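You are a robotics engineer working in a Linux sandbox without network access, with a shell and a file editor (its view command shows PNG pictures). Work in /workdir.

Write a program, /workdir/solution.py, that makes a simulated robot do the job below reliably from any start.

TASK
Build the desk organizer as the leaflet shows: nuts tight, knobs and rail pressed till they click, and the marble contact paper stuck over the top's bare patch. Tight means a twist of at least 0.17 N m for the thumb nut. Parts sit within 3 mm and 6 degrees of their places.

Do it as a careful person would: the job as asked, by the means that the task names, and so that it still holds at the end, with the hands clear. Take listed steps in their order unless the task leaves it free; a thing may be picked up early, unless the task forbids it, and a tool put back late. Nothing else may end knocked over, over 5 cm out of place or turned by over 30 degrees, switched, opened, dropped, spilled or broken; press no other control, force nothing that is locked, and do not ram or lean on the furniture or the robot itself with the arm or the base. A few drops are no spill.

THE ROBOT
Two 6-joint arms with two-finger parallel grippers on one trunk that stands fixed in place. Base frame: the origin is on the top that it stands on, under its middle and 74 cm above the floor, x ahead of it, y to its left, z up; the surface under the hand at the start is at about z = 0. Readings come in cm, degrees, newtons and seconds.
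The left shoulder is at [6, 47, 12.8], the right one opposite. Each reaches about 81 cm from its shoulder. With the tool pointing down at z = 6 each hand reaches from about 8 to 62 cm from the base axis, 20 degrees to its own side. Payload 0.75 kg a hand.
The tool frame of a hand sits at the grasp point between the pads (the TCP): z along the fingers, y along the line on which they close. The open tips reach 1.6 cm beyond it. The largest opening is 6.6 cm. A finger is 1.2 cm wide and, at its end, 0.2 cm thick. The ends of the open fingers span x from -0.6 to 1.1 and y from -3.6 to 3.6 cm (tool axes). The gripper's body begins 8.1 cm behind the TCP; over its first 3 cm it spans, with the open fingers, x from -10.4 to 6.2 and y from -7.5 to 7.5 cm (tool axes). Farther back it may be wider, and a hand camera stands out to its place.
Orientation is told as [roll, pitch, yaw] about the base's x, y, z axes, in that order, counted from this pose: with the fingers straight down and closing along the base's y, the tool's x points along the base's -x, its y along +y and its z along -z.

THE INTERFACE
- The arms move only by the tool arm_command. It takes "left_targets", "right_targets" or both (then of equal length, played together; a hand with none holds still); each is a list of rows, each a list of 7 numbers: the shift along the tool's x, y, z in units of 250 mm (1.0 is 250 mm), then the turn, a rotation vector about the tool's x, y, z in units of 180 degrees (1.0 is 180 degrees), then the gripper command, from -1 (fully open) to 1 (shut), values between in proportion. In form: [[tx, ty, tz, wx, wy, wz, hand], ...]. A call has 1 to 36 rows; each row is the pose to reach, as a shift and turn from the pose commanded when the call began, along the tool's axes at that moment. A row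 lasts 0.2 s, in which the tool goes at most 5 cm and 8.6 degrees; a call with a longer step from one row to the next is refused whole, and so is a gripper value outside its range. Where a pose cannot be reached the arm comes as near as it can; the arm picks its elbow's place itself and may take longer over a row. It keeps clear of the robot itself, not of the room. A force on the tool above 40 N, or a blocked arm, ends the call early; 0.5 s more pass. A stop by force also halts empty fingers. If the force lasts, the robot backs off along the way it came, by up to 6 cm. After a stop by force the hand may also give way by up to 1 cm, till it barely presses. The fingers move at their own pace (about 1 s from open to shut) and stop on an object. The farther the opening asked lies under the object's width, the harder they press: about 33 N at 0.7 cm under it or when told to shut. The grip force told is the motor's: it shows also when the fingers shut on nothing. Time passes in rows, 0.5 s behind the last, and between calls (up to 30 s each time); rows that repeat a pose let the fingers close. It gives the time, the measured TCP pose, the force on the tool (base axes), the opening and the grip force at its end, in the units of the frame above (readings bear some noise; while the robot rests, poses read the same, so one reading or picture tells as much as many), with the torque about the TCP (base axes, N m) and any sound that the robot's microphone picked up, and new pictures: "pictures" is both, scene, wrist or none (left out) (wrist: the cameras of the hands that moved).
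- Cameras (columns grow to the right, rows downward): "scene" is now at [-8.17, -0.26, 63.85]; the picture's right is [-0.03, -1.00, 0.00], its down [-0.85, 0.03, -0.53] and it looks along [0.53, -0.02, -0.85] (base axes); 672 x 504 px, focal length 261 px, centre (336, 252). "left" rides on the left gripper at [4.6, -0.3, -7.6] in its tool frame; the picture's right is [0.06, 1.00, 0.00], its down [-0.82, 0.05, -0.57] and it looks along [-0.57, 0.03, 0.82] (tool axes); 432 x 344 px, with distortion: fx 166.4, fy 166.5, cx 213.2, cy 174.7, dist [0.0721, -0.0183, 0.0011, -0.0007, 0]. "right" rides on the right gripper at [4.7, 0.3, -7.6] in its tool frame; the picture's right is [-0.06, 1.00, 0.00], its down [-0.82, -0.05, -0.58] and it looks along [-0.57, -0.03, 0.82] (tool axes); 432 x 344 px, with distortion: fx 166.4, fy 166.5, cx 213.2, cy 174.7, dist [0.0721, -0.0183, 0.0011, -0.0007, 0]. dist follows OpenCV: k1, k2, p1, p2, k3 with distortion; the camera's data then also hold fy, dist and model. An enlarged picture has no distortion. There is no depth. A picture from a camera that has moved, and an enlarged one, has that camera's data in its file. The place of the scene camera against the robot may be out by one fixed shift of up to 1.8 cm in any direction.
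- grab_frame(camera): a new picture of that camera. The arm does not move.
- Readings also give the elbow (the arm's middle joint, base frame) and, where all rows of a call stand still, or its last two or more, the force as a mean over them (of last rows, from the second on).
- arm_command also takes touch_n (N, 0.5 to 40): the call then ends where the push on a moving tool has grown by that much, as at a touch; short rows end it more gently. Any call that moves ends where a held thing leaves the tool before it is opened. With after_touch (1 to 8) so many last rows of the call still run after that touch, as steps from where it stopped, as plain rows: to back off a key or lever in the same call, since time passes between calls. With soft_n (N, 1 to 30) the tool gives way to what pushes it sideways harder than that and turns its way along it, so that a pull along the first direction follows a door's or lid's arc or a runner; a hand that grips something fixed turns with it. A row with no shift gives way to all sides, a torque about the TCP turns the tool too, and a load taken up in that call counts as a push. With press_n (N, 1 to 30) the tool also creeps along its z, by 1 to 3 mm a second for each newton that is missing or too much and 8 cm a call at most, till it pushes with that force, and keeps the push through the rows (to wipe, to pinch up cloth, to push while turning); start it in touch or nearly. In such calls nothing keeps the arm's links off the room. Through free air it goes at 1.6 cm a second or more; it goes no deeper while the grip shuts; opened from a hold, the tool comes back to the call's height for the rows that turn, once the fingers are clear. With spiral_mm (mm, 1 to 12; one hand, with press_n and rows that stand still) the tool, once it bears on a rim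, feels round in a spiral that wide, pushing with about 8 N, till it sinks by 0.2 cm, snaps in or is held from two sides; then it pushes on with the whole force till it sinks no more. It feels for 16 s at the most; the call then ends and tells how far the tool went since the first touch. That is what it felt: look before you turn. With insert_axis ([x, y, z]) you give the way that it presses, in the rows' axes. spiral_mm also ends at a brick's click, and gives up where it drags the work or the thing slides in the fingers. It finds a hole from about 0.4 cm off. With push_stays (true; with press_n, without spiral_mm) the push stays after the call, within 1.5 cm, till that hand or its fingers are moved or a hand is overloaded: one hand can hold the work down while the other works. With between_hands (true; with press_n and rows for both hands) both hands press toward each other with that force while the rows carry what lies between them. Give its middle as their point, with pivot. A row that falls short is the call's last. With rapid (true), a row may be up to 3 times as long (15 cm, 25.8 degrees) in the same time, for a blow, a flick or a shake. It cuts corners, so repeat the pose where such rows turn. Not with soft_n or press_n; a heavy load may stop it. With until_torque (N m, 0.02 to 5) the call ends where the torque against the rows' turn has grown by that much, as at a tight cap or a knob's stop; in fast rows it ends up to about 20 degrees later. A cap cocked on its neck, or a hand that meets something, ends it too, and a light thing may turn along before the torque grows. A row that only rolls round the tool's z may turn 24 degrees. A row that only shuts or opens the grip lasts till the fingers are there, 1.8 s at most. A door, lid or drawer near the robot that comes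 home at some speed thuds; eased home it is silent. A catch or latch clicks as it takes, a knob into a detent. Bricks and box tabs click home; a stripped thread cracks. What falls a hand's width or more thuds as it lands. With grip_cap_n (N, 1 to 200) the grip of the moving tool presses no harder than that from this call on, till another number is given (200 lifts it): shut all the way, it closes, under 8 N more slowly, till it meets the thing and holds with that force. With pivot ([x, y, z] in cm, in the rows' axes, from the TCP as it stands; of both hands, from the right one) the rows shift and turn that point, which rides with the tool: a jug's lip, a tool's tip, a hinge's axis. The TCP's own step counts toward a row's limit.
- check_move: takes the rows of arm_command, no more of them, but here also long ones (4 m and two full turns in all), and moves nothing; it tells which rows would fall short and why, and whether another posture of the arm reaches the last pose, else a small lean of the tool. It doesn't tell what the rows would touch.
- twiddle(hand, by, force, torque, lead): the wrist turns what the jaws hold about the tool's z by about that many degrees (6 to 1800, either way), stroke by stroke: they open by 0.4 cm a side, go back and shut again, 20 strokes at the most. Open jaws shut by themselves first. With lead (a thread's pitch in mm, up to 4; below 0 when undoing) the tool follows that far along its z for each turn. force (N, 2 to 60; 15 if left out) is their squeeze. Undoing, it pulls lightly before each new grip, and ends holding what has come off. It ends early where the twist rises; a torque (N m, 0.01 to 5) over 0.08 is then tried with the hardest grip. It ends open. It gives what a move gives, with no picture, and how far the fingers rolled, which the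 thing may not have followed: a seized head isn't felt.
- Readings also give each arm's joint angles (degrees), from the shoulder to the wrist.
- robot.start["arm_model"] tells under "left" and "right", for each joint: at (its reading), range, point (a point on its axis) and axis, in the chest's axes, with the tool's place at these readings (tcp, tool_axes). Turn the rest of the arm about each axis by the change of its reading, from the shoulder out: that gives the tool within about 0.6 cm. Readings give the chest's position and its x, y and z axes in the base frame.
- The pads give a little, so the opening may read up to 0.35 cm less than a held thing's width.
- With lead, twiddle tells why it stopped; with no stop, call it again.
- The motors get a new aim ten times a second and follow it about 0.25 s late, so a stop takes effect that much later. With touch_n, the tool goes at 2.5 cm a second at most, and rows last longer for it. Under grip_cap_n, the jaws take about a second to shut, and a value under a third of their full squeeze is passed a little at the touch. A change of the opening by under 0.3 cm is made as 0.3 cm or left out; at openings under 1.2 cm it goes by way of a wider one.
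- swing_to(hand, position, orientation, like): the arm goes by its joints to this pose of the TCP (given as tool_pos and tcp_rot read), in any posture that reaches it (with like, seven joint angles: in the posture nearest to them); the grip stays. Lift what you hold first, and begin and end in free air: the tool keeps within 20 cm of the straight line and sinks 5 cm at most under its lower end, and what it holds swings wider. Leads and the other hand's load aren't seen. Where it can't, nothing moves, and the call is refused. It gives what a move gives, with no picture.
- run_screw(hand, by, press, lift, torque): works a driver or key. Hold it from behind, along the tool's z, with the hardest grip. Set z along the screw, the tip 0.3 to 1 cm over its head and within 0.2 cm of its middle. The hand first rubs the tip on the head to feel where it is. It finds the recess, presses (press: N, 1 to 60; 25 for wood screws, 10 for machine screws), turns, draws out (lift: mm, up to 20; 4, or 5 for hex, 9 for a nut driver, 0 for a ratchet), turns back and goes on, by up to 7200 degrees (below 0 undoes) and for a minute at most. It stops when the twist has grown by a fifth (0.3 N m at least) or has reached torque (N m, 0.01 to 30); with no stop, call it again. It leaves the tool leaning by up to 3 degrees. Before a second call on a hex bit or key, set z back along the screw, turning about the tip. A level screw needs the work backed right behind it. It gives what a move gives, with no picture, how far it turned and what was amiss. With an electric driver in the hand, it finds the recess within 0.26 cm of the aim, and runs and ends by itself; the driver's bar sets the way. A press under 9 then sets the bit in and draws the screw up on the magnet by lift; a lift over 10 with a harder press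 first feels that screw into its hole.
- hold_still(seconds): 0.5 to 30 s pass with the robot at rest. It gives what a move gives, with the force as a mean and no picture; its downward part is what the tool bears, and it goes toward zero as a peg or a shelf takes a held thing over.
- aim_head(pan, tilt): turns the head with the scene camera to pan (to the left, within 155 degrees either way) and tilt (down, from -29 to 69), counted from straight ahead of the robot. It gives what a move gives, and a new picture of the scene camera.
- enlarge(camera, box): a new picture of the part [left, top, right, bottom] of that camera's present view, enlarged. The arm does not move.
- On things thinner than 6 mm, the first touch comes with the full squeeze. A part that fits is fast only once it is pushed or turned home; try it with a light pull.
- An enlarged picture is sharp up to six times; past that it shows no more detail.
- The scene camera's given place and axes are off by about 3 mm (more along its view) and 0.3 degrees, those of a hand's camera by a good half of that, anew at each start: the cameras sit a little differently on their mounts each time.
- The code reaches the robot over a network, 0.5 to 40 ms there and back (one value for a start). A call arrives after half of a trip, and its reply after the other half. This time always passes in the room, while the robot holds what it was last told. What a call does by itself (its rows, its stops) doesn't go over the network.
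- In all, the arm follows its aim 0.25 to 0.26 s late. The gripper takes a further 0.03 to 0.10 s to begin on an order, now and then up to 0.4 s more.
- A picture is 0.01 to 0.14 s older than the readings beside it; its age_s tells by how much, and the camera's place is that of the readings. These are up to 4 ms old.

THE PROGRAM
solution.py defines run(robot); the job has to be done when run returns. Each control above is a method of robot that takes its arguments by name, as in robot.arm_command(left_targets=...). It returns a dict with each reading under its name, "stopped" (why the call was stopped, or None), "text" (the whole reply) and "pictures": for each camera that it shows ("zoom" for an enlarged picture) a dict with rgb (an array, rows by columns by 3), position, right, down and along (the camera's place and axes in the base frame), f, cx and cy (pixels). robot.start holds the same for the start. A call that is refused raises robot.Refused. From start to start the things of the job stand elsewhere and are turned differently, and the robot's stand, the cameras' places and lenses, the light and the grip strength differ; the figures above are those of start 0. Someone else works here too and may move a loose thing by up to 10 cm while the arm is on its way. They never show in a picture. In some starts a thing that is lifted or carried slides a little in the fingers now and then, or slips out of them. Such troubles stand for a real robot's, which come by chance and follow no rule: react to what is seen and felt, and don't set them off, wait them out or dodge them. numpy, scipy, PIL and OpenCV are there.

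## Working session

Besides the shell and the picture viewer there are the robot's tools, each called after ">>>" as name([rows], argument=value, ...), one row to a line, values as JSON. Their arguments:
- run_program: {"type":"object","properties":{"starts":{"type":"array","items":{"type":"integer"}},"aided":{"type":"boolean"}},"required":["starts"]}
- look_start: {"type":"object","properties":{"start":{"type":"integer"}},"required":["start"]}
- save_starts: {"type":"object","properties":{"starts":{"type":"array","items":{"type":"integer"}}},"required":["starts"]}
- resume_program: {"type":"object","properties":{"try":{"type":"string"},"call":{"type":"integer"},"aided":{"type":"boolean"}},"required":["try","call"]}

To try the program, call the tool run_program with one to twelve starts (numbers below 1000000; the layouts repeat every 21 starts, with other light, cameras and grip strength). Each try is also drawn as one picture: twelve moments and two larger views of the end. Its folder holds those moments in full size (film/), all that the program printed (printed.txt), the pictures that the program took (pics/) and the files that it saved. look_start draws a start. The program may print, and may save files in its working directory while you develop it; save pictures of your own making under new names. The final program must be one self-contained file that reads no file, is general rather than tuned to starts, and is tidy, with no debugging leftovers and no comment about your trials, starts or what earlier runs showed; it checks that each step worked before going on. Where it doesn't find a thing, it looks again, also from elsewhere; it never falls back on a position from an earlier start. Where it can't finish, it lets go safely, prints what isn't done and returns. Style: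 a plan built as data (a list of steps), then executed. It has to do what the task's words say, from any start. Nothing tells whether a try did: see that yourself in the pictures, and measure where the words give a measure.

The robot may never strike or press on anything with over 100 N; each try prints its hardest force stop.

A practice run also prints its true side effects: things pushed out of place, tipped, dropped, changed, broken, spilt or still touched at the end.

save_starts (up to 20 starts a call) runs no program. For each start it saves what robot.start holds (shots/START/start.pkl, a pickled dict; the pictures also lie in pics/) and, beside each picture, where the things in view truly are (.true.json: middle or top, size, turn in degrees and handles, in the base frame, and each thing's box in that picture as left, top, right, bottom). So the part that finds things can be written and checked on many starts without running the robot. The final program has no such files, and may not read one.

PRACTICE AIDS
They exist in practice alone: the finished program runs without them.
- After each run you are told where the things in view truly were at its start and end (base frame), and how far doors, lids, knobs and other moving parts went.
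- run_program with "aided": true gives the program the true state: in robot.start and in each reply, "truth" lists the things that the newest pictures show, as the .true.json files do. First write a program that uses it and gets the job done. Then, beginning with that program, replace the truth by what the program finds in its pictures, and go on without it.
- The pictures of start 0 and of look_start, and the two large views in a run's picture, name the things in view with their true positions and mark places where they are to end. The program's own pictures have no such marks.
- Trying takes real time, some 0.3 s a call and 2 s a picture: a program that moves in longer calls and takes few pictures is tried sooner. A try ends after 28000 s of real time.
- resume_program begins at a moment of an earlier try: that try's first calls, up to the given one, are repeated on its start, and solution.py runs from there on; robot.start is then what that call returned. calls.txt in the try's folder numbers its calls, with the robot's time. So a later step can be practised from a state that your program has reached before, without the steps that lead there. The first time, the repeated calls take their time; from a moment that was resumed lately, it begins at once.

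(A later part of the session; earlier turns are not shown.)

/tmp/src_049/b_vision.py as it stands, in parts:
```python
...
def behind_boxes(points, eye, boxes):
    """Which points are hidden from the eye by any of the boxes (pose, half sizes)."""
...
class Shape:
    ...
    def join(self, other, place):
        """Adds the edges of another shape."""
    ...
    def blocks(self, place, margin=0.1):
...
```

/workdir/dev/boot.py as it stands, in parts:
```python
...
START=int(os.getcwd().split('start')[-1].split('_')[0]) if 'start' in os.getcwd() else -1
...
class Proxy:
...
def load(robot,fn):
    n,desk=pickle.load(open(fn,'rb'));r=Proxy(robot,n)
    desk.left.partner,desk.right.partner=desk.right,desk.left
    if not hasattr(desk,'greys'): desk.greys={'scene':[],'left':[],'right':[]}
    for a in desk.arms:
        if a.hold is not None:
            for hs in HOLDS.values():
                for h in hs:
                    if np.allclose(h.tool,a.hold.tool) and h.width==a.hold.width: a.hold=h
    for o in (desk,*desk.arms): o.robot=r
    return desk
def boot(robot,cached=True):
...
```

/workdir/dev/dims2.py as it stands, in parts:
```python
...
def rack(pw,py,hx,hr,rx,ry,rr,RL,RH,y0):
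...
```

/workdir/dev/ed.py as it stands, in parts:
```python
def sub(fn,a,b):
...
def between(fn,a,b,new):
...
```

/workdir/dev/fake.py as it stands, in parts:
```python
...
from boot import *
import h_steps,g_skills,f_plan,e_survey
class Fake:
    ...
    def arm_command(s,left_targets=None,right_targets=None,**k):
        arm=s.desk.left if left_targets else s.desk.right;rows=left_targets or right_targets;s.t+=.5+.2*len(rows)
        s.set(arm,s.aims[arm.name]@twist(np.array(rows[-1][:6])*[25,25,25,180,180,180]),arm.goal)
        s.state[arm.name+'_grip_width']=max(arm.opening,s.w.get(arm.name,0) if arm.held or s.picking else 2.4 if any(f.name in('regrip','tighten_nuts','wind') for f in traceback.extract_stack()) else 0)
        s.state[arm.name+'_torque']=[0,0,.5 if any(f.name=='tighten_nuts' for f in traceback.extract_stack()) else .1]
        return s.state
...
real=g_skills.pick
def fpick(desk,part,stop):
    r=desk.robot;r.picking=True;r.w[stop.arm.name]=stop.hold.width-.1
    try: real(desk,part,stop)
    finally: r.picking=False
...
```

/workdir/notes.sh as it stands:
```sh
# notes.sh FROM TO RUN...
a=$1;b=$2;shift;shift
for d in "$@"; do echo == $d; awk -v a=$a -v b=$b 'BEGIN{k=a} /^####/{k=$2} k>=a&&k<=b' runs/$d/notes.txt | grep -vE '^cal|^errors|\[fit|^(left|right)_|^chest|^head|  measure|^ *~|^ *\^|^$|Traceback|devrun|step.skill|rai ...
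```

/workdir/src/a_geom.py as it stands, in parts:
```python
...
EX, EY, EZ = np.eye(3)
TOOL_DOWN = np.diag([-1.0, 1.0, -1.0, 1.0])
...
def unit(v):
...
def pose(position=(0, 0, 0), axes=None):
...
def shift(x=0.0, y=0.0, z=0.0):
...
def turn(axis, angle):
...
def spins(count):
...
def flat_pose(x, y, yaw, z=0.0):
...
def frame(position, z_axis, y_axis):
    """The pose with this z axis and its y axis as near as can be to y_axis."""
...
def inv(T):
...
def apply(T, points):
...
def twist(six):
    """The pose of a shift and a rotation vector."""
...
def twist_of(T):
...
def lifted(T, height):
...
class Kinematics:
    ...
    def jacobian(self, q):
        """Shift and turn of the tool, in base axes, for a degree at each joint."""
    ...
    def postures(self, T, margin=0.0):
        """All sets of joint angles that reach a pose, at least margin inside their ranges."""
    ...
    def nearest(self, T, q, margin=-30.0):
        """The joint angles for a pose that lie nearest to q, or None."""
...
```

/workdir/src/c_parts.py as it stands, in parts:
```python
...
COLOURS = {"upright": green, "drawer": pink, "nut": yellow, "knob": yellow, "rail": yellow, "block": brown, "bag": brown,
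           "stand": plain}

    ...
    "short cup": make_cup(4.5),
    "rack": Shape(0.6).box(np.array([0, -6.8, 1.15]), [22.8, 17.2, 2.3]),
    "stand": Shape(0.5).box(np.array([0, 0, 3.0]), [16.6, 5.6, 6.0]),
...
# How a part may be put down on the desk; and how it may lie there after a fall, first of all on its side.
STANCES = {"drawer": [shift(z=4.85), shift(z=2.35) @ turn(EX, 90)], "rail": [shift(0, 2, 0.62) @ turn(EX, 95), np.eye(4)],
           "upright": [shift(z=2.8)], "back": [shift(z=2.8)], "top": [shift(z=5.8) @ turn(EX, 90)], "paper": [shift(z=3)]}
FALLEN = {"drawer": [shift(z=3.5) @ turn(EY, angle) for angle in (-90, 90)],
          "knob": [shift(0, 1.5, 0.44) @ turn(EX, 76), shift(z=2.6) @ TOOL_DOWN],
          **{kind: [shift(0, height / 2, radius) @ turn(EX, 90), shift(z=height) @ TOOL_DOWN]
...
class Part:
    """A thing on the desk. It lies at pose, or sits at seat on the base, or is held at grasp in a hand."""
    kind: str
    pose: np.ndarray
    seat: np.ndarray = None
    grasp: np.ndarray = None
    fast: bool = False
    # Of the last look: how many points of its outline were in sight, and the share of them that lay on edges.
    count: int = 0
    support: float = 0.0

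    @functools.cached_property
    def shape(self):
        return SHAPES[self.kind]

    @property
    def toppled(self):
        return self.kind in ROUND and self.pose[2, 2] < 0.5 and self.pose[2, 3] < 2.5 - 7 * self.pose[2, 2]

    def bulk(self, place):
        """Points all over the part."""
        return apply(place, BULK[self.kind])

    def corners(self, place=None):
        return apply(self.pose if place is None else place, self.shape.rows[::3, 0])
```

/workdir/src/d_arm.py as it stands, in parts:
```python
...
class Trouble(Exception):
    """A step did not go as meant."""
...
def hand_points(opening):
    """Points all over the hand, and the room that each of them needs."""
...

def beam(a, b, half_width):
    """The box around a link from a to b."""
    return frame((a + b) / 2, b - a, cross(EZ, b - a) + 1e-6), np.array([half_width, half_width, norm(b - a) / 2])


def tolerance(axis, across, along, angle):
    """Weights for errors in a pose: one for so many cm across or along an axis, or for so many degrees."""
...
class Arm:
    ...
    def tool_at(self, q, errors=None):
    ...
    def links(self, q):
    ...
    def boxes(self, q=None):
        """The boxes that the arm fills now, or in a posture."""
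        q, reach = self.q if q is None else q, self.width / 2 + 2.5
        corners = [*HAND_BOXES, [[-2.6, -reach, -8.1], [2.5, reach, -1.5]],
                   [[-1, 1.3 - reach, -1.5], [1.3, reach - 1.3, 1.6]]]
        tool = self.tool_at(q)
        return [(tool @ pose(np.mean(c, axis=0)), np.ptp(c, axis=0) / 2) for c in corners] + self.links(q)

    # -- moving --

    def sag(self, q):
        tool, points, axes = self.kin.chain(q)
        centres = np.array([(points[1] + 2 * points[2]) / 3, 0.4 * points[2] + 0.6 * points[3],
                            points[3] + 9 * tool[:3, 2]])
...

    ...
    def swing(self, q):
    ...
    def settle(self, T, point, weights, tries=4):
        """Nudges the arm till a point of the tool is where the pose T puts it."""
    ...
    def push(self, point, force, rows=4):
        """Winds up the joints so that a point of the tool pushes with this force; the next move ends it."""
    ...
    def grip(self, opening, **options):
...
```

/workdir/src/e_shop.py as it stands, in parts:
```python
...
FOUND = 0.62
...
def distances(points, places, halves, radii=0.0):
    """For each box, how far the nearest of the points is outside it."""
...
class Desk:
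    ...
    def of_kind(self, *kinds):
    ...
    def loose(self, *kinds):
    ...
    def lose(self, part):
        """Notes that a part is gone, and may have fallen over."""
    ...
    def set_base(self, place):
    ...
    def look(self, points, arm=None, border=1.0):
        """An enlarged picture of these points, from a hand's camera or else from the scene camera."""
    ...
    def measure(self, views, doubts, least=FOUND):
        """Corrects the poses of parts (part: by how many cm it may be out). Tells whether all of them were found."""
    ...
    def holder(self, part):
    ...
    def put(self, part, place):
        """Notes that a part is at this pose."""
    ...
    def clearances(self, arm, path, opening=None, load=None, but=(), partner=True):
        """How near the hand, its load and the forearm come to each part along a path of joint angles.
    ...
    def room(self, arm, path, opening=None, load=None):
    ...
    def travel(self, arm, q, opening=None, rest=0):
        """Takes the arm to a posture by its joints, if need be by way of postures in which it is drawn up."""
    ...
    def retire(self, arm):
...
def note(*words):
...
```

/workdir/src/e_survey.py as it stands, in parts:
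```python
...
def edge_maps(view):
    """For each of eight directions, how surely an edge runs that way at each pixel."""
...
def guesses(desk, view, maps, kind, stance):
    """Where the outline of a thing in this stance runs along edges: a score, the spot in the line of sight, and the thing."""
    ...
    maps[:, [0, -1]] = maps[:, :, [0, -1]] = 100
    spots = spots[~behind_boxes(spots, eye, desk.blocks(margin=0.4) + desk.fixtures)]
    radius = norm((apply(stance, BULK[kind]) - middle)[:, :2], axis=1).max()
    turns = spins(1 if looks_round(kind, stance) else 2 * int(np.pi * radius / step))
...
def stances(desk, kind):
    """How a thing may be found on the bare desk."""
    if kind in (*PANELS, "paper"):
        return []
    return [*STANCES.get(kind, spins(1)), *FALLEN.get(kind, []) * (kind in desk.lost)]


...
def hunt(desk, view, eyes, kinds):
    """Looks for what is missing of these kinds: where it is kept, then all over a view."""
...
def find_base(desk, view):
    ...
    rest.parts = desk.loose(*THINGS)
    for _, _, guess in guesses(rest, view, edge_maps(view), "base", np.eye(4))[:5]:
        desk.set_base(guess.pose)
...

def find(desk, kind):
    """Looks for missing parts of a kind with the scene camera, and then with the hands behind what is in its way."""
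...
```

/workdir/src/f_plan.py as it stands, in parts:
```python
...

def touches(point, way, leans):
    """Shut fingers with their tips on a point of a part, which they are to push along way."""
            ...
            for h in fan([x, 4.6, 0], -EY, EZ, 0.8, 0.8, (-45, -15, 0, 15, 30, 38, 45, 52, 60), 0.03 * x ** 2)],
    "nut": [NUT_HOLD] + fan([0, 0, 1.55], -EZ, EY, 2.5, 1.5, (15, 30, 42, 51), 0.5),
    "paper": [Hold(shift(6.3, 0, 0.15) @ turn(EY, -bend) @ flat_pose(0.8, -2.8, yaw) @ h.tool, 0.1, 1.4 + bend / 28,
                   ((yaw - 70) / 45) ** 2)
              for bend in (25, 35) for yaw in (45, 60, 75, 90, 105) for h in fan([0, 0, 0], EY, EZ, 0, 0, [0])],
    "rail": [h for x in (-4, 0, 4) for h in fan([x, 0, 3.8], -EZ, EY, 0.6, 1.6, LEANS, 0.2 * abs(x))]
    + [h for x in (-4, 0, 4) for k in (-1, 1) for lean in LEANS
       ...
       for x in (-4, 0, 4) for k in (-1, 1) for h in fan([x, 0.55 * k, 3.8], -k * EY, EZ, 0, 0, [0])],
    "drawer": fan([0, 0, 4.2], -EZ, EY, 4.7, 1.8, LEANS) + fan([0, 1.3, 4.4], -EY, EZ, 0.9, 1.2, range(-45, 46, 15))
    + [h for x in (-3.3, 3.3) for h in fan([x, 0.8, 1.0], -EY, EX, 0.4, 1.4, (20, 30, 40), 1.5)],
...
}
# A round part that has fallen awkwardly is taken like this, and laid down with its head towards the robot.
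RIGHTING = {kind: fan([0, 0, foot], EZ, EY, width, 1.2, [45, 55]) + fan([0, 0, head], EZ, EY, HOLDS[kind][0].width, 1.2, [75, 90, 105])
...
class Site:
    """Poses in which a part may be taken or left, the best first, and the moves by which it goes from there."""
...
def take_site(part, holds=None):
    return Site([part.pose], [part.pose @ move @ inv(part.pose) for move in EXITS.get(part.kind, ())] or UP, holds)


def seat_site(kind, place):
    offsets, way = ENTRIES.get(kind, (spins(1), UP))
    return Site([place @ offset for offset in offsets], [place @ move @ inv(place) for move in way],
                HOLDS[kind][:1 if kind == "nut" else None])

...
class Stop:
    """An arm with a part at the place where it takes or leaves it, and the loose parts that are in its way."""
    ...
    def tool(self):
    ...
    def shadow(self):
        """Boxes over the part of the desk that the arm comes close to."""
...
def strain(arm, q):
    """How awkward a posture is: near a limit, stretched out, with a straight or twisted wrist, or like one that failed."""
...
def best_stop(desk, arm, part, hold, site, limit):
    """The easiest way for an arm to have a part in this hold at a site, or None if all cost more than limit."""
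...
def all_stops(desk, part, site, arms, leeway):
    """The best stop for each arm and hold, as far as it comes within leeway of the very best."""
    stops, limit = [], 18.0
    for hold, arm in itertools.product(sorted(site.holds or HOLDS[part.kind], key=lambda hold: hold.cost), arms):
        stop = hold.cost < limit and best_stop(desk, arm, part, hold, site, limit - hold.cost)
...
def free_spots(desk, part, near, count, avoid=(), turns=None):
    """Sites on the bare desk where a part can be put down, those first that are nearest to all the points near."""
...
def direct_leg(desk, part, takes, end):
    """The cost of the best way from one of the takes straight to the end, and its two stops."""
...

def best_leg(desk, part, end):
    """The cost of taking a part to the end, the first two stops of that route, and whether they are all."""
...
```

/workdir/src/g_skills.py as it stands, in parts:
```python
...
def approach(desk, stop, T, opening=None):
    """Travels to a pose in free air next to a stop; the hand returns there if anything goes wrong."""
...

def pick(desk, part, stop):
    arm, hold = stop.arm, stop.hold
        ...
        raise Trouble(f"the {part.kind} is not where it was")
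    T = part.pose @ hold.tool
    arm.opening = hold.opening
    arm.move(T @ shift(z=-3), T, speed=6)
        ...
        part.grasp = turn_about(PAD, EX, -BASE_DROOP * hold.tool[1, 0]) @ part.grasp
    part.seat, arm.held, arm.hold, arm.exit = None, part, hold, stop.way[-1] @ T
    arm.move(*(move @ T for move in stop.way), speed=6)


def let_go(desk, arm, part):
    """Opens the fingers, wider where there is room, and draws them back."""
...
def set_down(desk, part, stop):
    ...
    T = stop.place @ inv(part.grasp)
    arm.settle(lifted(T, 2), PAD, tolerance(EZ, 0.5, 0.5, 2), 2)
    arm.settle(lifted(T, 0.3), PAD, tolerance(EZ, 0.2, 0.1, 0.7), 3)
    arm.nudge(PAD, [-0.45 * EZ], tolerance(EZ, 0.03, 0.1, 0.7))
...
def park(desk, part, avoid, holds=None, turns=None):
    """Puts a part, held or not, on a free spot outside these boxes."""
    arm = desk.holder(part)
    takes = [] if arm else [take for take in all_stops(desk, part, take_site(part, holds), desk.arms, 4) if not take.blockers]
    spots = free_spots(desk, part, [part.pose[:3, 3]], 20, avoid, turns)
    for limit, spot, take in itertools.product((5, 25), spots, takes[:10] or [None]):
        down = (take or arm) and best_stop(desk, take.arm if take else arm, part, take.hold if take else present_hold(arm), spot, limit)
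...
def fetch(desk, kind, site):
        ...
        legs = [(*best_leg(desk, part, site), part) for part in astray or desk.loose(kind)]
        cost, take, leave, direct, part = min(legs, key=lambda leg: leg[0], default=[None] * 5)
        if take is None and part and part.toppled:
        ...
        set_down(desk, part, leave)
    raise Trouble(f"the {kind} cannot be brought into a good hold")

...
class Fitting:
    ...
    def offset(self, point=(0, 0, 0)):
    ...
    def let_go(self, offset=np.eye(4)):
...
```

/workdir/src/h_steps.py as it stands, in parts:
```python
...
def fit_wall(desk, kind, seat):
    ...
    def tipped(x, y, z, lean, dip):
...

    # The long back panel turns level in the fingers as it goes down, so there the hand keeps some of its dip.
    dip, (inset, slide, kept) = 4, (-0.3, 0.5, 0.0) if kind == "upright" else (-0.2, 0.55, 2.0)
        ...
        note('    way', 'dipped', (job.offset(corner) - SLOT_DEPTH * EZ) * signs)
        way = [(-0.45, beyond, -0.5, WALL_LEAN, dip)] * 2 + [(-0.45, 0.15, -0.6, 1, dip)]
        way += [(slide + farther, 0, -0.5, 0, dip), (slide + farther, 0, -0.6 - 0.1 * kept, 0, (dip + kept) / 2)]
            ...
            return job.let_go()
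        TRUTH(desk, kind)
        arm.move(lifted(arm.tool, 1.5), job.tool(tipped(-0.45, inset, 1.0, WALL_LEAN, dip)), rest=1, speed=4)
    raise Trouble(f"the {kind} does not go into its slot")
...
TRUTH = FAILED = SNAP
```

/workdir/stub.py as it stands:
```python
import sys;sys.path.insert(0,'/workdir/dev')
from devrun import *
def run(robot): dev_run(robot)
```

```bash
cd /workdir; cp -r src /tmp/src_052; grep -n "^def frame" -A8 src/a_geom.py; grep -n "^def behind_boxes" -A14 src/b_vision.py; grep -n "^def shows" -A6 src/b_vision.py; cd dev; cat > /tmp/e.py <<'E'
from ed import *
# hand boxes
sub('d_arm','''def beam(a, b, half_width):''','''def hand_boxes(tool, opening):
    reach = opening / 2 + 2.5
    corners = [*HAND_BOXES, [[-2.6, -reach, -8.1], [2.5, reach, -1.5]], [[-1, 1.3 - reach, -1.5], [1.3, reach - 1.3, 1.6]]]
    return [(tool @ pose(np.mean(c, axis=0)), np.ptp(c, axis=0) / 2) for c in corners]


def beam(a, b, half_width):''')
between('d_arm','''        q, reach = self.q if q is None else q, self.width / 2 + 2.5''','''
    # -- moving --''','''        q = self.q if q is None else q
        return hand_boxes(self.tool_at(q), self.width) + self.links(q)
''')
# holds
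sub('f_plan','''def touches(point, way, leans):''','''def sidelong(points, width, play, depth):
    """Holds on a part that lies on its side, across its z, with the tips this far beyond each of the points."""
    holds = []
    for point, side, lean in itertools.product(points, (-EY, EY), (-45, -30, 0, 30, 45)):
        short = 0.8 * np.cos(np.radians(lean)) + 0.5 * np.sin(np.radians(abs(lean))) - depth
        holds += fan(point + short * side, -side, EZ, width, play, [lean])
    return holds


def touches(point, way, leans):''')
sub('f_plan','''    "nut": [NUT_HOLD] + fan([0, 0, 1.55], -EZ, EY, 2.5, 1.5, (15, 30, 42, 51), 0.5),
''','''    "nut": [NUT_HOLD],
''')
between('f_plan','''    "rail": [h for x in (-4, 0, 4)''','''    "drawer": fan(''','''    "rail": [h for x in (-4, 0, 4) for h in fan([x, 0, 3.8], -EZ, EY, 0.6, 1.6, LEANS, 0.2 * abs(x))],
''')
sub('f_plan','''# A round part that has fallen''','''# These serve to take a part up, but not to fit it.
FIRST_HOLDS = {
    "nut": fan([0, 0, 1.55], -EZ, EY, 2.5, 1.5, (15, 30, 42, 51), 0.5),
    "rail": sidelong([(x, 0, 3.8) for x in (-4.5, 0, 4.5)], 0.6, 1.6, 0.35),
    "upright": sidelong([-3.3 * EX, 3.3 * EX], 5.6, 1.0, 0.35),
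    "back": sidelong([-2 * EX, 2 * EX], 5.6, 1.0, 0.2),
}
# A round part that has fallen''')
sub('f_plan','''    return Site([part.pose], [part.pose @ move @ inv(part.pose) for move in EXITS.get(part.kind, ())] or UP, holds)
''','''    return Site([part.pose], [part.pose @ move @ inv(part.pose) for move in EXITS.get(part.kind, ())] or UP,
                holds or HOLDS[part.kind] + FIRST_HOLDS.get(part.kind, []))
''')
sub('f_plan','''[place @ move @ inv(place) for move in way],
                HOLDS[kind][:1 if kind == "nut" else None])''','''[place @ move @ inv(place) for move in way], HOLDS[kind])''')
sub('f_plan','sorted(site.holds or HOLDS[part.kind], key','sorted(site.holds, key')
between('f_plan','def best_leg(',None,'''def meeting(desk, part, take, leave):
    """Two stops in free air at which the hand of take can pass a part to the hand of leave, or None."""
    second = apply(leave.hold.tool, hand_points(leave.hold.opening)[0])
    if take.arm is leave.arm or distances(second, *zip(*hand_boxes(take.hold.tool, take.hold.opening))).min() < 1.2:
        return None
    left, right = (apply(stop.hold.tool, -20 * EZ) for stop in sorted((take, leave), key=lambda stop: stop.arm.name))
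    middle, pairs = (take.hold.tool + leave.hold.tool)[:3, 3] / 2, []
    level = TOOL_DOWN @ inv(frame(middle, middle - (left + right) / 2, left - right))
    for x, yaw, pitch, roll in itertools.product((26, 34), (-30, 0, 30), (-60, -30, 0), (-25, 0, 25)):
        place = flat_pose(x, 0, yaw, 21) @ turn(EY, pitch) @ turn(EX, roll) @ level
        pairs += itertools.product(*(
            [Stop(stop.arm, stop.hold, place, np.eye(4), [pose(-5 * (place @ stop.hold.tool)[:3, 2])], q, strain(stop.arm, q), [])
             for q in stop.arm.postures(place @ stop.hold.tool, 15)] for stop in (take, leave)))
    return next((pair for pair in sorted(pairs, key=lambda pair: pair[0].cost + pair[1].cost)[:5] if all(
        min(desk.clearances(stop.arm, [stop.q], OPEN, None, [part], False).values()) > 3 for stop in pair)), None)


def best_leg(desk, part, end):
    """The cost of taking a part to the end, the stops up to where it is first put down, and whether that is the end."""
    @functools.cache
    def spots(*arms):
        return free_spots(desk, part, [arm.kin.shoulder * [1, 0.25, 0] + 8 * EX for arm in arms], 8)

    @functools.cache
    def halt(stop, spot, k=None):
        """A stop with the same arm and hold at a free spot, or at one of its places."""
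        return best_stop(desk, stop.arm, part, stop.hold, spot if k is None else Site([spot.places[k]]), 4.0)

    takes = all_stops(desk, part, take_site(part), desk.arms, 9.0)
    cost, *stops = direct_leg(desk, part, takes, end)
    best, passed = (cost, stops, True), part.kind in ("rail", "upright", "back")
    leaves = all_stops(desk, part, end, desk.arms, 6.0 if passed else 4.0) if cost > 4.5 and part.kind not in ("top", "paper") else []
    for take, leave in sorted(itertools.product(takes, leaves), key=lambda pair: pair[0].cost + pair[1].cost):
        cost = take.cost + leave.cost + 3.0
        pair = passed and cost + 3 < best[0] and meeting(desk, part, take, leave)
        if pair and cost + pair[0].cost + pair[1].cost < best[0]:
            best = (cost + pair[0].cost + pair[1].cost, [take, *pair, leave], True)
        for spot in spots(take.arm, leave.arm) if not passed and cost + 1.5 < best[0] else ():
            for k in range(len(spot.places)) if cost + 1.5 < best[0] and halt(take, spot) and halt(leave, spot) else ():
                down = halt(leave, spot, k) and halt(take, spot, k)
                if down and cost + down.cost + halt(leave, spot, k).cost < best[0]:
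                    best = (cost + down.cost + halt(leave, spot, k).cost, [take, down], False)
    return best
''')
# skills
between('g_skills','def pick(desk, part, stop):','''    T = part.pose @ hold.tool
    arm.opening''','''def confirm(desk, part, arm):
    """Takes a close look at a part that the hand is about to grip."""
    views = [desk.look(part.corners(), eye, 1.5) for eye in (arm, None)]
    if not desk.measure(views, {part: 1.0}):
        if part is not desk.base and not desk.holder(part):
            desk.lose(part)
            hunt(desk, desk.look(part.corners(), arm, 4), [arm, None], [part.kind])
        raise Trouble(f"the {part.kind} is not where it was")
    if part.kind == "drawer":
        place, support = part.pose, part.support
        desk.put(part, place @ turn(EZ, 180))
        if desk.measure(views, {part: 0.5}, support + 0.03):
            raise Trouble("the drawer is the other way round")
        desk.put(part, place)


def pick(desk, part, stop):
    """Takes a part from where it rests, or from the other hand."""
    arm, hold, giver = stop.arm, stop.hold, desk.holder(part)
    if not giver:
        desk.put(part, stop.place)
        desk.retire(arm.partner)
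    approach(desk, stop, stop.tool @ shift(z=-8 if part is desk.base else -3.5), min(hold.opening + 1.5, OPEN))
    confirm(desk, part, arm)
    part.home = part.home or Site([part.pose])
''')
sub('g_skills','''stop.way[-1] @ T
''','''stop.way[-1] @ T
    if giver:
        let_go(desk, giver, part)
''')
sub('g_skills','''    arm.settle(lifted(T, 2), PAD, tolerance(EZ, 0.5, 0.5, 2), 2)
''','''    if part.kind in PANELS:
        arm.settle(lifted(T, 2), apply(inv(T), stop.place[:3, 3] * [1, 1, 0]), tolerance(EZ, 0.06, 0.15, 0.5))
        arm.move(lifted(T, 1.2), speed=2)
    else:
        arm.settle(lifted(T, 2), PAD, tolerance(EZ, 0.5, 0.5, 2), 2)
''')
sub('g_skills','''    """Puts a part, held or not, on a free spot outside these boxes."""''','''    """Puts a part, held or not, on a free spot outside these boxes; a panel goes back into the rack if it can."""''')
sub('g_skills','''    spots = free_spots(desk, part, [part.pose[:3, 3]], 20, avoid, turns)
''','''    spots = [part.home] * (part.kind in PANELS) + free_spots(desk, part, [part.pose[:3, 3]], 20, avoid, turns)
''')
between('g_skills','''        cost, take, leave, direct, part = min(legs''','''    raise Trouble(f"the {kind} cannot be brought''','''        cost, stops, direct, part = min(legs, key=lambda leg: leg[0], default=(0, [None], False, None))
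        if stops[0] is None and part and part.toppled:
            turns = [turn(EZ, yaw) @ lifted(FALLEN[kind][0], 0.2) for yaw in (-90, -60, -120)]
            park(desk, part, [(desk.base.pose, [21, 12, 30]), (part.pose, [3, 3, 3])], RIGHTING[kind], turns)
            continue
        if stops[0] is None:
            desk.parts = [part for part in desk.parts if part is desk.base or part not in desk.loose(kind)]
            desk.lost ^= {kind}
            raise Trouble(f"no {kind} is in sight and within reach")
        take, *passing, leave = stops
        note('leg', kind, direct, take.arm.name, cost, take.hold.cost, *(stop.q for stop in stops), [p.kind for p in take.blockers + leave.blockers])
        if take.blockers or leave.blockers:
            park(desk, (take.blockers + leave.blockers)[0], avoid + take.shadow() + leave.shadow())
            continue
        pick(desk, part, take)
        if passing:
            approach(desk, passing[0], passing[0].tool)
            pick(desk, part, passing[1])
        if direct:
            return part, leave
        set_down(desk, part, leave)
''')
sub('c_parts','''    fast: bool = False
''','''    fast: bool = False
    home: object = None
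''')
between('c_parts','STANCES = {"drawer"','''          "knob": [shift(0, 1.5''','''STANCES = {"drawer": [shift(z=4.85), shift(z=2.35) @ turn(EX, 90)], "rail": [shift(0, 2, 0.62) @ turn(EX, 95)],
           "upright": [shift(z=0.4) @ turn(EX, 90), shift(z=2.8)], "back": [shift(z=0.2) @ turn(EX, 90), shift(z=2.8)],
           "top": [shift(z=5.8) @ turn(EX, 90)], "paper": [shift(z=3)]}
FALLEN = {"drawer": [shift(z=3.5) @ turn(EY, angle) for angle in (-90, 90)],
          **{kind: [*(shift(z=2.4) @ STANCES[kind]), shift(z=0.8) @ STANCES[kind][-1]] for kind in PANELS},
''')
sub('c_parts','''           "stand": plain}''','''           "stand": plain, "back": plain}''')
sub('c_parts','''np.array([0, -6.8, 1.15]), [22.8, 17.2, 2.3]),''','''np.array([0, -6.8, 1.15]), [22.8, 17.2, 2.3]),''')
sub('e_survey','''    if kind in (*PANELS, "paper"):
        return []''','''    if kind == "paper" or kind in PANELS and kind not in desk.lost:
        return []''')
sub('e_survey','''    """How a thing may be found on the bare desk."""''','''    """How a thing may be found, apart from where it is kept."""''')
sub('e_survey','''    spots = spots[~behind_boxes(spots, eye, desk.blocks(margin=0.4) + desk.fixtures)]
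''','''    spots = spots[~behind_boxes(spots + 0.2 * EZ, eye, desk.blocks(margin=0.4) + desk.fixtures)]
    if apply(stance, BULK[kind])[:, 2].min() > 0.6:
        racks = [box for rack in desk.of_kind("rack") for box in rack.shape.blocks(rack.pose, 0)]
        spots = spots[behind_boxes(spots - 20 * EZ, 1e4 * EZ, racks)]
''')
between('e_survey','''    for _, _, guess in guesses(rest''','def find(desk','''    best = (FOUND, None)
    for (_, _, guess), spin in itertools.product(guesses(rest, view, edge_maps(view), "base", np.eye(4))[:5], spins(2)):
        desk.set_base(guess.pose @ spin)
        if best[0] < 0.9 and desk.measure([desk.look(desk.base.corners(), border=2.5)], {desk.base: 1.5}, best[0]):
            best = (desk.base.support, desk.base.pose)
    desk.set_base(before if best[1] is None else best[1])
    if best[1] is None:
        raise Trouble("the base is not in sight")


''')
between('h_steps','''        way = [(-0.45, beyond, -0.5, WALL_LEAN, dip)] * 2''','''        TRUTH(desk, kind)
        arm.move(lifted(arm.tool, 1.5)''','''        way = [(-0.45, beyond, -0.5, WALL_LEAN, dip)] * 2 + [(-0.45, 0.15, -0.6 + 0.03 * kept, 1, dip)]
        way += [(slide + farther, 0, -0.5 - 0.07 * kept, 0, dip), (slide + farther, 0, -0.6 - 0.1 * kept, 0, (dip + kept) / 2)]
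        way += [(x, 0, z - 0.2 * kept, 0, kept) for x, z in ((0.3, -0.8), (0.1, -0.95), (0.1, -0.7))]
        ends = lower([tipped(*point) for point in way])
        if min(ends) < 0.35 < max(ends):
            # One end rides on the deck, so the other is drawn against its own end of the slot.
            low = np.sign(ends[0] - ends[1])
            ends = lower([shift(0.55 * low - job.offset()[0], 0, -0.1) @ inv(job.place) @ job.part.pose,
                          *(shift(x * low, 0, z) @ turn(EY, -low * kept / 2) for x, z in ((0.4, -0.1), (0.1, -0.3), (0, -0.1)))])
        if max(ends) < 0.35:
            return job.let_go()
''')
sub('h_steps','''    # The long back panel turns level''','''    def lower(moves):
        """Makes these moves, and gives how high each end then is over the slot's floor."""
        for move in moves:
            arm.move(job.tool(move), speed=2)
            note('    way', (job.offset(corner) - SLOT_DEPTH * EZ) * signs)
        desk.put(job.part, job.part.pose @ twist(twist_of(inv(job.part.pose) @ job.place) * [0, 0, 1, 0, 1, 0]))
        job.look(0.25, least=0.8)
        note('  down', job.offset(corner) * signs, job.offset(corner * [-1, 1, 1]) * signs)
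        return [job.offset(half * [k, 0, -1])[2] for k in (-1, 1)]

    # The long back panel turns level''')
sub('dev/fake.py','''def fpick(desk,part,stop):
    r=desk.robot;r.picking=True;''','''g_skills.confirm=lambda *a:None
def fpick(desk,part,stop):
    r=desk.robot;r.picking=stop.arm;''')
sub('dev/fake.py','arm.held or s.picking else','arm.held or s.picking is arm else')
sub('dev/boot.py','for hs in HOLDS.values():','for hs in [*HOLDS.values(),*FIRST_HOLDS.values()]:')
E
python3 - < /tmp/e.py; (python3 fake.py -v 2 5 | grep "rail\|sim\|!!" | cut -c1-330 > /tmp/o1.txt &); python3 fake.py -v 10 11 | grep "rail\|sim\|!!" | cut -c1-330; sleep 15; cat /tmp/o1.txt
```

```text
80:def frame(position, z_axis, y_axis):
81-    """The pose with this z axis and its y axis as near as can be to y_axis."""
82-    z = unit(z_axis)
83-    x = unit(cross(y_axis, z))
84-    return pose(position, np.column_stack([x, cross(z, x), z]))
85-
86-
87-def inv(T):
88-    return pose(-T[:3, :3].T @ T[:3, 3], T[:3, :3].T)
67:def behind_boxes(points, eye, boxes):
68-    """Which points are hidden from the eye by any of the boxes (pose, half sizes)."""
69-    hidden = np.zeros(len(points), bool)
70-    for place, half in boxes:
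71-        back = inv(place)
72-        start = apply(back, eye)
73-        way = apply(back, points) - start
74-        way[np.abs(way) < 1e-9] = 1e-9
75-        a, b = -(start + half) / way, (half - start) / way
76-        enter, leave = np.minimum(a, b).max(axis=1), np.maximum(a, b).min(axis=1)
77-        hidden |= (enter < leave) & (leave > 0) & (enter < 1)
78-    return hidden
79-
80-
81-class Shape:
62:def shows(colour, log):
63-    """How well pixels fit a colour; glare fits any."""
64-    return np.maximum(colour(log), 0.8 * ramp(log[..., 1], 5.37, 5.48))
65-
66-
67-def behind_boxes(points, eye, boxes):
68-    """Which points are hidden from the eye by any of the boxes (pose, half sizes)."""
leg rail True left 5.8 0.0 [ 40.   31.1  86.7  -1.4  57.4 104.5] [ 45.4  14.5  89.7  48.6  53.6 137.8] [ 69.3   9.6  95.7 -55.3  41.7 -53.3] [ 57.6  37.5  56.9   8.6  73.1 -35. ] []
10 <30,-1,-89:20> <30,2,-90:23> <27,1,-90:25> <33,1,-90:25> <28,-3,-90:25> [14s] nut*R4 railL6 draw*R9 drawR5 PARK:short cup [16s] draw*R6 knobR5 [6s] knobR5 sim 942 cpu 64
leg rail True left 5.5 0.0 [52.7 40.  70.5 -5.1 71.  18.1] [42.9 27.4 67.  44.1 72.9 41.2] [58.9  6.9 94.8 10.2 34.  75.7] [ 75.   40.2  56.    9.   55.  -18.1] []
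11 <15,12,-90:18> <30,1,-90:26> <30,-2,-90:27> [11s] nut*R4 railL6 draw*R6 knobL6 shorR5 sim 915 cpu 50
```

```bash
cd /workdir; cat /tmp/o1.txt; sh notes.sh 14 15 052_start5 | head -48 | cut -c1-150
```

```text
== 052_start5
#### 14 press the left knob in call 912 t 1269.2 real 2127 cpu 259
leg knob True right 3.29 1.0 [53.98 8.24 137.4 33.73 70.15 -149.84] [78.96 15.09 135.69 -.55 -30.11 -126.07] []
 gripped knob 1.62 [-.07 .01 .2 -.3 -.1 .02]
 seen [.11 -.13 1.4 -.23 .16 -.1]
 lined [-.15 .2 -.04 .48 .44 -.34]
 seen [-.15 .23 .89 .62 .6 -.43]
 lined [.07 .26 -.27 .49 -.06 -.47]
reach top left .0 [69.73 26.19 79.93 1.58 75.79 -6.93] []
 seen [-.1 .24 .72 .7 4.1 -.43]
 lined [-.03 -.05 .03 .53 1.34 -.64]
 feel [-.04 .01 .57]
 feel [-.01 -.09 .5]
 felt [-.01 -.09 .5]
 press 6 [15.39 -3.08 3.93] [-1.3, -2.2, -3.7] 
 press 10 [15.53 -2.99 4.12] [-3.8, -5.7, -6.1] 
 press 14 [15.58 -2.95 4.14] [-5.3, -2.2, -8.2] 
 press 17 [15.71 -2.93 4.23] [-6.1, -5.9, -6.5] 
 press 20 [15.74 -2.9 4.24] [-6.2, -6.2, -10.1] 
 press 24 [15.75 -2.88 4.25] [-8.5, -8.7, -7.3] 
 press 28 [15.79 -2.85 4.26] [-9.2, -8.0, -4.7] 
 press 33 [15.82 -2.81 4.28] [-11.0, -8.5, -7.3] 
 seen [-.16 .14 .14 1.29 4.02 -2.32]
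d_arm.Trouble: the knob did not click
 TRUE knob [-25.71 -1.21 1.3] yaw 105 tilt 0 [.0, 2.6]
 TRUE knob [-7.27 -5.83 4.3] yaw 1 tilt 88 [3.1, 5.5]
park knob [25.35 -53.34] [21.5 -34.5]
leg knob True left 2.45 .71 [106.88 14.13 122.58 -38.91 65.8 133.75] [44.01 44.15 73.28 63.94 53.66 64.64] []
 gripped knob 1.61 [-.02 -.01 .17 -.15 -.07 .3]
 job.hover(PEG + .25, angle=1.0)
 self.look(doubt, border)
d_arm.Trouble: the knob or its seat is not to be seen
 TRUE knob [.66 7.49 3.9] yaw 179 tilt 89 [2.6, 5.2]
 TRUE knob [-2.45 -25.43 1.3] yaw 32 tilt 180 [.0, 2.6]
gone {'knob'}
 tried knob .65 [19.17 -31.38 2.] [('knob', .61), ('knob', .6), ('knob', .9)]
 job.hover(PEG + .25, angle=1.0)
 self.look(doubt, border)
d_arm.Trouble: the knob or its seat is not to be seen
 TRUE knob [.7 7.62 4.3] yaw -178 tilt 92 [3.0, 5.6]
 TRUE knob [-2.45 -25.43 1.3] yaw 32 tilt 180 [.0, 2.6]
 job.hover(PEG + .25, angle=1.0)
 self.look(doubt, border)
d_arm.Trouble: the knob or its seat is not to be seen
 TRUE knob [.16 8.01 4.3] yaw 176 tilt 89 [3.2, 5.4]
 TRUE knob [-2.45 -25.43 1.3] yaw 32 tilt 180 [.0, 2.6]
 job.hover(PEG + .25, angle=1.0)
 self.look(doubt, border)
```

```bash
cd /workdir; cat /tmp/o1.txt; cat > solution.py <<'E'
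import sys;sys.path.insert(0,'/workdir/dev')
from devrun import *
def run(robot):
    desk=Desk(Proxy(robot));rows=[]
    for a in desk.arms: a.swing(Arm.REST)
    arm=desk.right
    for T in (frame([15,-8,4],-EZ,EY),frame([15,-8,4],unit(np.array([.6,.6,-.6])),np.array([-1.,1,0]))):
        q=min(arm.postures(T)+arm.postures(T@turn(EZ,180)),key=lambda q:strain(arm,q)+100*(desk.room(arm,[q],0)<1))
        desk.travel(arm,q,0.0,rest=1);print(q)
        arm.move(lifted(T,-3.0),speed=3)
        def rec(r):
            qa=arm.kin.nearest(arm.aim,arm.q);J=arm.kin.jacobian(arm.q)
            tau=np.array(r['right_contact_force'])@J[:3]/np.radians(100)+np.array(r['right_torque'])@J[3:]
            rows.append((arm.q.copy(),qa-arm.q,tau,arm.sag(arm.q),np.array(r['right_contact_force'])))
        for F in ([0,0,-10],[0,0,-20],[0,0,-30],[8,0,-30],[-8,0,-30],[0,8,-30],[0,-8,-30],[0,0,-40],[0,0,-20]):
            r=arm.push(TIP,np.array(F,float));rec(r);print(F,r['right_contact_force'],arm.tool[:3,3].round(2))
        arm.move(lifted(T,3))
    pickle.dump(rows,open('/tmp/k%d.pkl'%START,'wb'))
E
```

```text
leg rail True left 5.5 0.0 [ 39.5  30.6  87.5   5.5  62.8 -12.8] [ 58.9   7.7  96.2  -6.8  31.4 -50.7] [43.  27.2 64.7 44.9 83.7  3.5] [ 58.2  29.9  73.9  19.5  51.7 -40.5] []
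2 <27,2,-90:21> <30,1,-90:36> <28,-1,-90:26> <25,0,-90:30> <25,-3,-90:24> <25,-6,-90:30> [16s] railL5 draw*R5 [14s] draw*R9 drawR6 PARK:short cup (R6) [8s] knobR6 shorL4 sim 921 cpu 64
   !!press the rail in: no rail is in sight and within reach fit_rail:281>__init__:179>fetch:133
 draw*R5 [10s] draw*R9 drawL6 PARK:knob [10s] knobR4 knobR4 sim 918 cpu 80
```

>>> run_program(starts=[0,5], aided=true)

```text
start 0: the program crashed; ended at 31 s after 16 calls; force stops 1, the hardest at 40 N; side effects: none; picture: runs/054_start0/film.png
truly, at the start (base frame, cm): organizer base middle [32.0, 0.7, 4.2], turned -87.0 degrees; short upright middle [27.4, 40.1, 3.6], turned -81.0 degrees; short upright middle [29.4, 27.7, 3.6], turned -81.0 degrees; short upright middle [32.9, 34.6, 3.6], turned -81.0 degrees; back panel middle [37.5, 35.4, 3.6], turned -81.0 degrees; top panel middle [42.0, 36.1, 6.6], turned -81.0 degrees; little drawer middle [48.3, -28.7, 4.9], turned 103.0 degrees; little drawer middle [32.0, -45.2, 4.9], turned -179.0 degrees; tall cup middle [16.0, -27.1, 4.5], turned -104.0 degrees; short cup middle [8.9, -7.8, 2.3], turned -84.0 degrees; marble contact paper middle [35.8, -26.8, 6.0], turned -98.0 degrees; thumb nut middle [22.2, -8.1, 1.1], turned 173.0 degrees; thumb nut middle [63.0, -26.9, 1.1], turned 103.0 degrees; drawer knob middle [53.0, 30.0, 1.3], turned 25.0 degrees; drawer knob middle [19.3, 10.4, 1.3], turned 72.0 degrees; brass rail middle [49.3, -5.3, 2.1], turned 46.0 degrees
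truly, at the end (base frame, cm): organizer base middle [32.0, 0.7, 4.2], turned -87.0 degrees; short upright middle [27.4, 40.1, 3.6], turned -81.0 degrees; short upright middle [29.4, 27.7, 3.6], turned -81.0 degrees; short upright middle [32.9, 34.6, 3.6], turned -81.0 degrees; back panel middle [37.5, 35.4, 3.6], turned -81.0 degrees; top panel middle [42.0, 36.1, 6.6], turned -81.0 degrees; little drawer middle [48.3, -28.7, 4.9], turned 103.0 degrees; little drawer middle [32.0, -45.2, 4.9], turned -179.0 degrees; tall cup middle [16.0, -27.1, 4.5], turned -104.0 degrees; short cup middle [8.9, -6.9, 2.5], turned -82.0 degrees; marble contact paper middle [35.8, -26.8, 6.0], turned -98.0 degrees; thumb nut middle [22.2, -8.1, 1.1], turned 173.0 degrees; thumb nut middle [63.0, -26.9, 1.1], turned 103.0 degrees; drawer knob middle [53.0, 30.0, 1.3], turned 25.0 degrees; drawer knob middle [19.3, 10.4, 1.3], turned 72.0 degrees; brass rail middle [49.3, -5.3, 2.1], turned 46.0 degrees
[ 77.023  17.061 104.605   0.     58.333  77.023]
[0, 0, -10] [-0.6, -1.4, 10.5] [14.91 -7.89  2.1 ]
[0, 0, -20] [-0.4, -0.2, 16.0] [14.9  -7.89  2.09]
[0, 0, -30] [-0.6, -1.1, 22.3] [14.9  -7.89  2.08]
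[8, 0, -30] [-6.3, -2.3, 22.2] [14.9  -7.89  2.08]
[-8, 0, -30] [5.3, 5.1, 25.1] [14.88 -7.88  2.09]
[0, 8, -30] [1.7, -4.6, 25.3] [14.88 -7.89  2.09]
[0, -8, -30] [-1.2, 3.5, 22.3] [14.89 -7.89  2.08]
[0, 0, -40] [-0.1, 1.9, 30.0] [14.88 -7.88  2.07]
[0, 0, -20] [-0.9, -1.4, 17.8] [14.89 -7.89  2.09]
[ 95.286  11.404 136.76   77.549 -40.032 -39.112]
Traceback (most recent call last):
  File "solution.py", line 10, in run
    arm.move(lifted(T,-3.0),speed=3)
    ~~~~~~~~^^^^^^^^^^^^^^^^^^^^^^^^
  File "/workdir/src/d_arm.py", line 219, in move
    return self.play(path, speed, exact=True, **options)
           ~~~~~~~~~^^^^^^^^^^^^^^^^^^^^^^^^^^^^^^^^^^^^
  File "/workdir/src/d_arm.py", line 201, in play
    raise (OutOfReach if "short" in reply["stopped"] else Trouble)(f"the {self.name} arm was stopped: {reply['stopped']}")
d_arm.Trouble: the right arm was stopped: stopped in row 6 (right hand): the force on the tool passed its limit at 40 N (the readings are from after the stop); the commanded pose is now the measured one

start 5: the program ran to its end; ended at 43 s after 26 calls; force stops 0; side effects: none; picture: runs/054_start5/film.png
truly, at the start (base frame, cm): organizer base middle [32.5, -10.4, 4.2], turned -95.0 degrees; short upright middle [22.2, 32.4, 3.6], turned -95.0 degrees; short upright middle [21.0, 19.9, 3.6], turned -95.0 degrees; short upright middle [26.2, 25.7, 3.6], turned -95.0 degrees; back panel middle [30.8, 25.3, 3.6], turned -95.0 degrees; top panel middle [35.4, 24.9, 6.6], turned -95.0 degrees; little drawer middle [57.2, -35.3, 4.9], turned 53.0 degrees; little drawer middle [17.4, -32.8, 4.9], turned -77.0 degrees; tall cup middle [29.9, -37.4, 4.5], turned 86.0 degrees; short cup middle [22.8, -46.1, 2.3],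 turned -174.0 degrees; marble contact paper middle [40.8, -37.7, 6.0], turned -88.0 degrees; thumb nut middle [24.6, -30.9, 1.1], turned 119.0 degrees; thumb nut middle [6.7, -15.6, 1.1], turned -3.0 degrees; drawer knob middle [17.6, -17.3, 1.3], turned 42.0 degrees; drawer knob middle [21.9, -10.3, 1.3], turned -17.0 degrees; brass rail middle [52.0, -13.5, 0.4], turned 79.0 degrees
truly, at the end (base frame, cm): organizer base middle [32.5, -10.4, 4.2], turned -95.0 degrees; short upright middle [22.2, 32.4, 3.6], turned -95.0 degrees; short upright middle [21.0, 19.9, 3.6], turned -95.0 degrees; short upright middle [26.2, 25.7, 3.6], turned -95.0 degrees; back panel middle [30.8, 25.3, 3.6], turned -95.0 degrees; top panel middle [35.4, 24.9, 6.6], turned -95.0 degrees; little drawer middle [57.2, -35.3, 4.9], turned 53.0 degrees; little drawer middle [17.4, -32.8, 4.9], turned -77.0 degrees; tall cup middle [29.9, -37.4, 4.5], turned 86.0 degrees; short cup middle [22.8, -46.1, 2.3], turned -174.0 degrees; marble contact paper middle [40.8, -37.7, 6.0], turned -88.0 degrees; thumb nut middle [24.6, -30.9, 1.1], turned 119.0 degrees; thumb nut middle [6.6, -15.5, 1.1], turned -31.0 degrees; drawer knob middle [17.6, -17.3, 1.3], turned 42.0 degrees; drawer knob middle [21.9, -10.3, 1.3], turned -17.0 degrees; brass rail middle [52.0, -13.5, 0.4], turned 79.0 degrees
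[ 77.005  17.045 104.619   0.     58.336  77.005]
[0, 0, -10] [-0.7, -1.1, 9.0] [15.11 -7.92  1.2 ]
[0, 0, -20] [0.7, 2.1, 17.3] [15.12 -7.92  1.2 ]
[0, 0, -30] [0.6, 1.7, 21.7] [15.12 -7.92  1.2 ]
[8, 0, -30] [-4.4, -1.2, 22.6] [15.11 -7.92  1.21]
[-8, 0, -30] [6.5, 4.2, 24.9] [15.13 -7.93  1.19]
[0, 8, -30] [0.2, -5.6, 25.7] [15.13 -7.93  1.19]
[0, -8, -30] [-1.2, 5.9, 22.4] [15.12 -7.93  1.2 ]
[0, 0, -40] [-0.2, 0.5, 29.7] [15.13 -7.93  1.2 ]
[0, 0, -20] [-0.4, -1.1, 17.9] [15.12 -7.92  1.2 ]
[ 95.279  11.386 136.799  77.519 -40.033 -39.08 ]
[0, 0, -10] [0.5, -2.8, 11.2] [15.45 -7.95  1.58]
[0, 0, -20] [0.0, -2.0, 19.4] [15.45 -7.96  1.58]
[0, 0, -30] [-0.5, -2.8, 27.0] [15.46 -7.97  1.58]
[8, 0, -30] [-6.2, -0.2, 26.7] [15.46 -7.96  1.59]
[-8, 0, -30] [3.2, -1.9, 27.6] [15.47 -7.97  1.57]
[0, 8, -30] [2.2, -6.7, 24.8] [15.46 -7.97  1.57]
[0, -8, -30] [-1.7, 4.6, 25.9] [15.46 -7.98  1.59]
[0, 0, -40] [0.0, 1.2, 31.9] [15.47 -7.98  1.58]
[0, 0, -20] [2.5, -0.4, 18.6] [15.45 -7.97  1.58]
```

```bash
cd /workdir; cp stub.py solution.py; python3 - <<'E'
import pickle,numpy as np
np.set_printoptions(precision=2,suppress=True,linewidth=160)
R=pickle.load(open('/tmp/k5.pkl','rb'))
for j in range(6):
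    out=[]
    for part in (R[:9],R[9:]):
        d=np.array([r[1][j]+r[3][j] for r in part]);t=np.array([-r[2][j] for r in part])
        k=np.polyfit(d,t,1);out.append(f'give {1/k[0]:.2f} off {k[1]:.2f} res {np.std(t-np.polyval(k,d)):.2f} span {np.ptp(d):.2f}')
    print(j,' | '.join(out))
E
for r in 0 1 4 9 15 17; do echo == $r; sh notes.sh 14 15 052_start$r | grep "leg knob True\|press [0-9]" | awk '/leg/{if(n)print s;s=$4" "$(NF-6)" "$(NF-5)" "$(NF-4)" "$(NF-3)" "$(NF-2)" "$(NF-1)" hc"$6" :";n=1;z=""} /press/{gsub(/[\[\],]/,"");if(z=="")z=$5;s=s" "$2"(dz"sprintf("%.2f",$5-z)" F"sprintf("%.0f",sqrt($6*$6+$7*$7))")"} END{print s}'; done
```

```text
0 give 0.74 off 0.03 res 0.20 span 2.63 | give 0.65 off 0.10 res 0.47 span 2.75
1 give 0.24 off -0.98 res 0.53 span 1.92 | give 0.23 off -0.64 res 0.34 span 1.85
2 give 0.23 off -0.32 res 0.78 span 1.31 | give 0.22 off -0.81 res 0.23 span 1.42
3 give 1.05 off -0.02 res 0.10 span 2.05 | give 0.87 off -0.35 res 0.31 span 1.33
4 give 0.58 off 0.13 res 0.24 span 1.59 | give 0.61 off 0.29 res 0.21 span 2.01
5 give -1.77 off -0.06 res 0.07 span 0.30 | give 3.09 off 0.11 res 0.05 span 0.65
== 0
left [85.46 42.92 74.82 -41.24 98.57 95.63] hc2.46 : 6(dz0.00 F3) 10(dz0.06 F6) 14(dz0.08 F7) 17(dz0.08 F8) 20(dz0.07 F12)
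left [85.32 42.45 71.55 -46.31 81.11 114.86] hc2.46 : 6(dz0.00 F13) 10(dz-0.01 F12) 14(dz-0.05 F16) 17(dz-0.05 F11) 20(dz0.00 F12) 24(dz-0.08 F17) 28(dz-0.06 F14) 33(dz-0.12 F17) 6(dz0.04 F4) 10(dz0.11 F10) 14(dz0.10 F8)
== 1
left [87.41 44.14 69.65 -34.64 101.09 118.21] hc2.46 : 6(dz0.00 F7) 10(dz0.01 F4) 14(dz0.00 F10)
left [88.63 49.65 63.21 -50.4 90.13 -40.08] hc.71 : 6(dz0.00 F8) 10(dz0.04 F6) 14(dz0.08 F10)
== 4
right [79.58 11.9 139.53 9.13 -31.05 -132.13] hc1.0 : 6(dz0.00 F2) 10(dz0.14 F4) 14(dz0.16 F4) 17(dz0.21 F4) 20(dz0.23 F10) 24(dz0.24 F10) 28(dz0.23 F8) 33(dz0.25 F12)
right [90.03 11.99 133.37 -85.7 45.18 -66.89] hc.71 : 6(dz0.00 F2) 10(dz0.09 F4) 14(dz0.10 F4) 17(dz0.09 F9) 20(dz0.09 F9) 24(dz0.08 F11) 28(dz0.06 F12)
== 9
left [96.76 16.49 126.14 -64.66 60.93 -59.81] hc.71 : 6(dz0.00 F1) 10(dz0.08 F4) 14(dz0.18 F6) 17(dz0.25 F9)
left [91.53 13.9 137.35 -121.21 38.51 27.95] hc1.0 : 6(dz0.00 F2) 10(dz0.09 F5) 14(dz0.15 F8) 17(dz0.18 F9)
== 15
right [88.51 56.42 46.16 -38.95 101.36 81.39] hc2.64 : 6(dz0.00 F10) 10(dz0.03 F5) 14(dz0.04 F9) 17(dz0.08 F11)
right [90.45 20.69 112.11 -58.08 53.89 142.9] hc2.46 : 6(dz0.00 F4) 10(dz0.02 F6) 14(dz0.03 F6) 17(dz0.12 F9)
== 17
left [88.05 47.83 62.38 -37.8 101.27 114.98] hc2.46 : 6(dz0.00 F7) 10(dz-0.05 F7) 14(dz-0.04 F6) 17(dz-0.02 F7)
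right [86.45 23.23 113.01 -73.19 53.56 -75.74] hc.71 : 6(dz0.00 F3) 10(dz0.14 F3) 14(dz0.15 F7) 17(dz0.13 F7) 20(dz0.21 F10)
```

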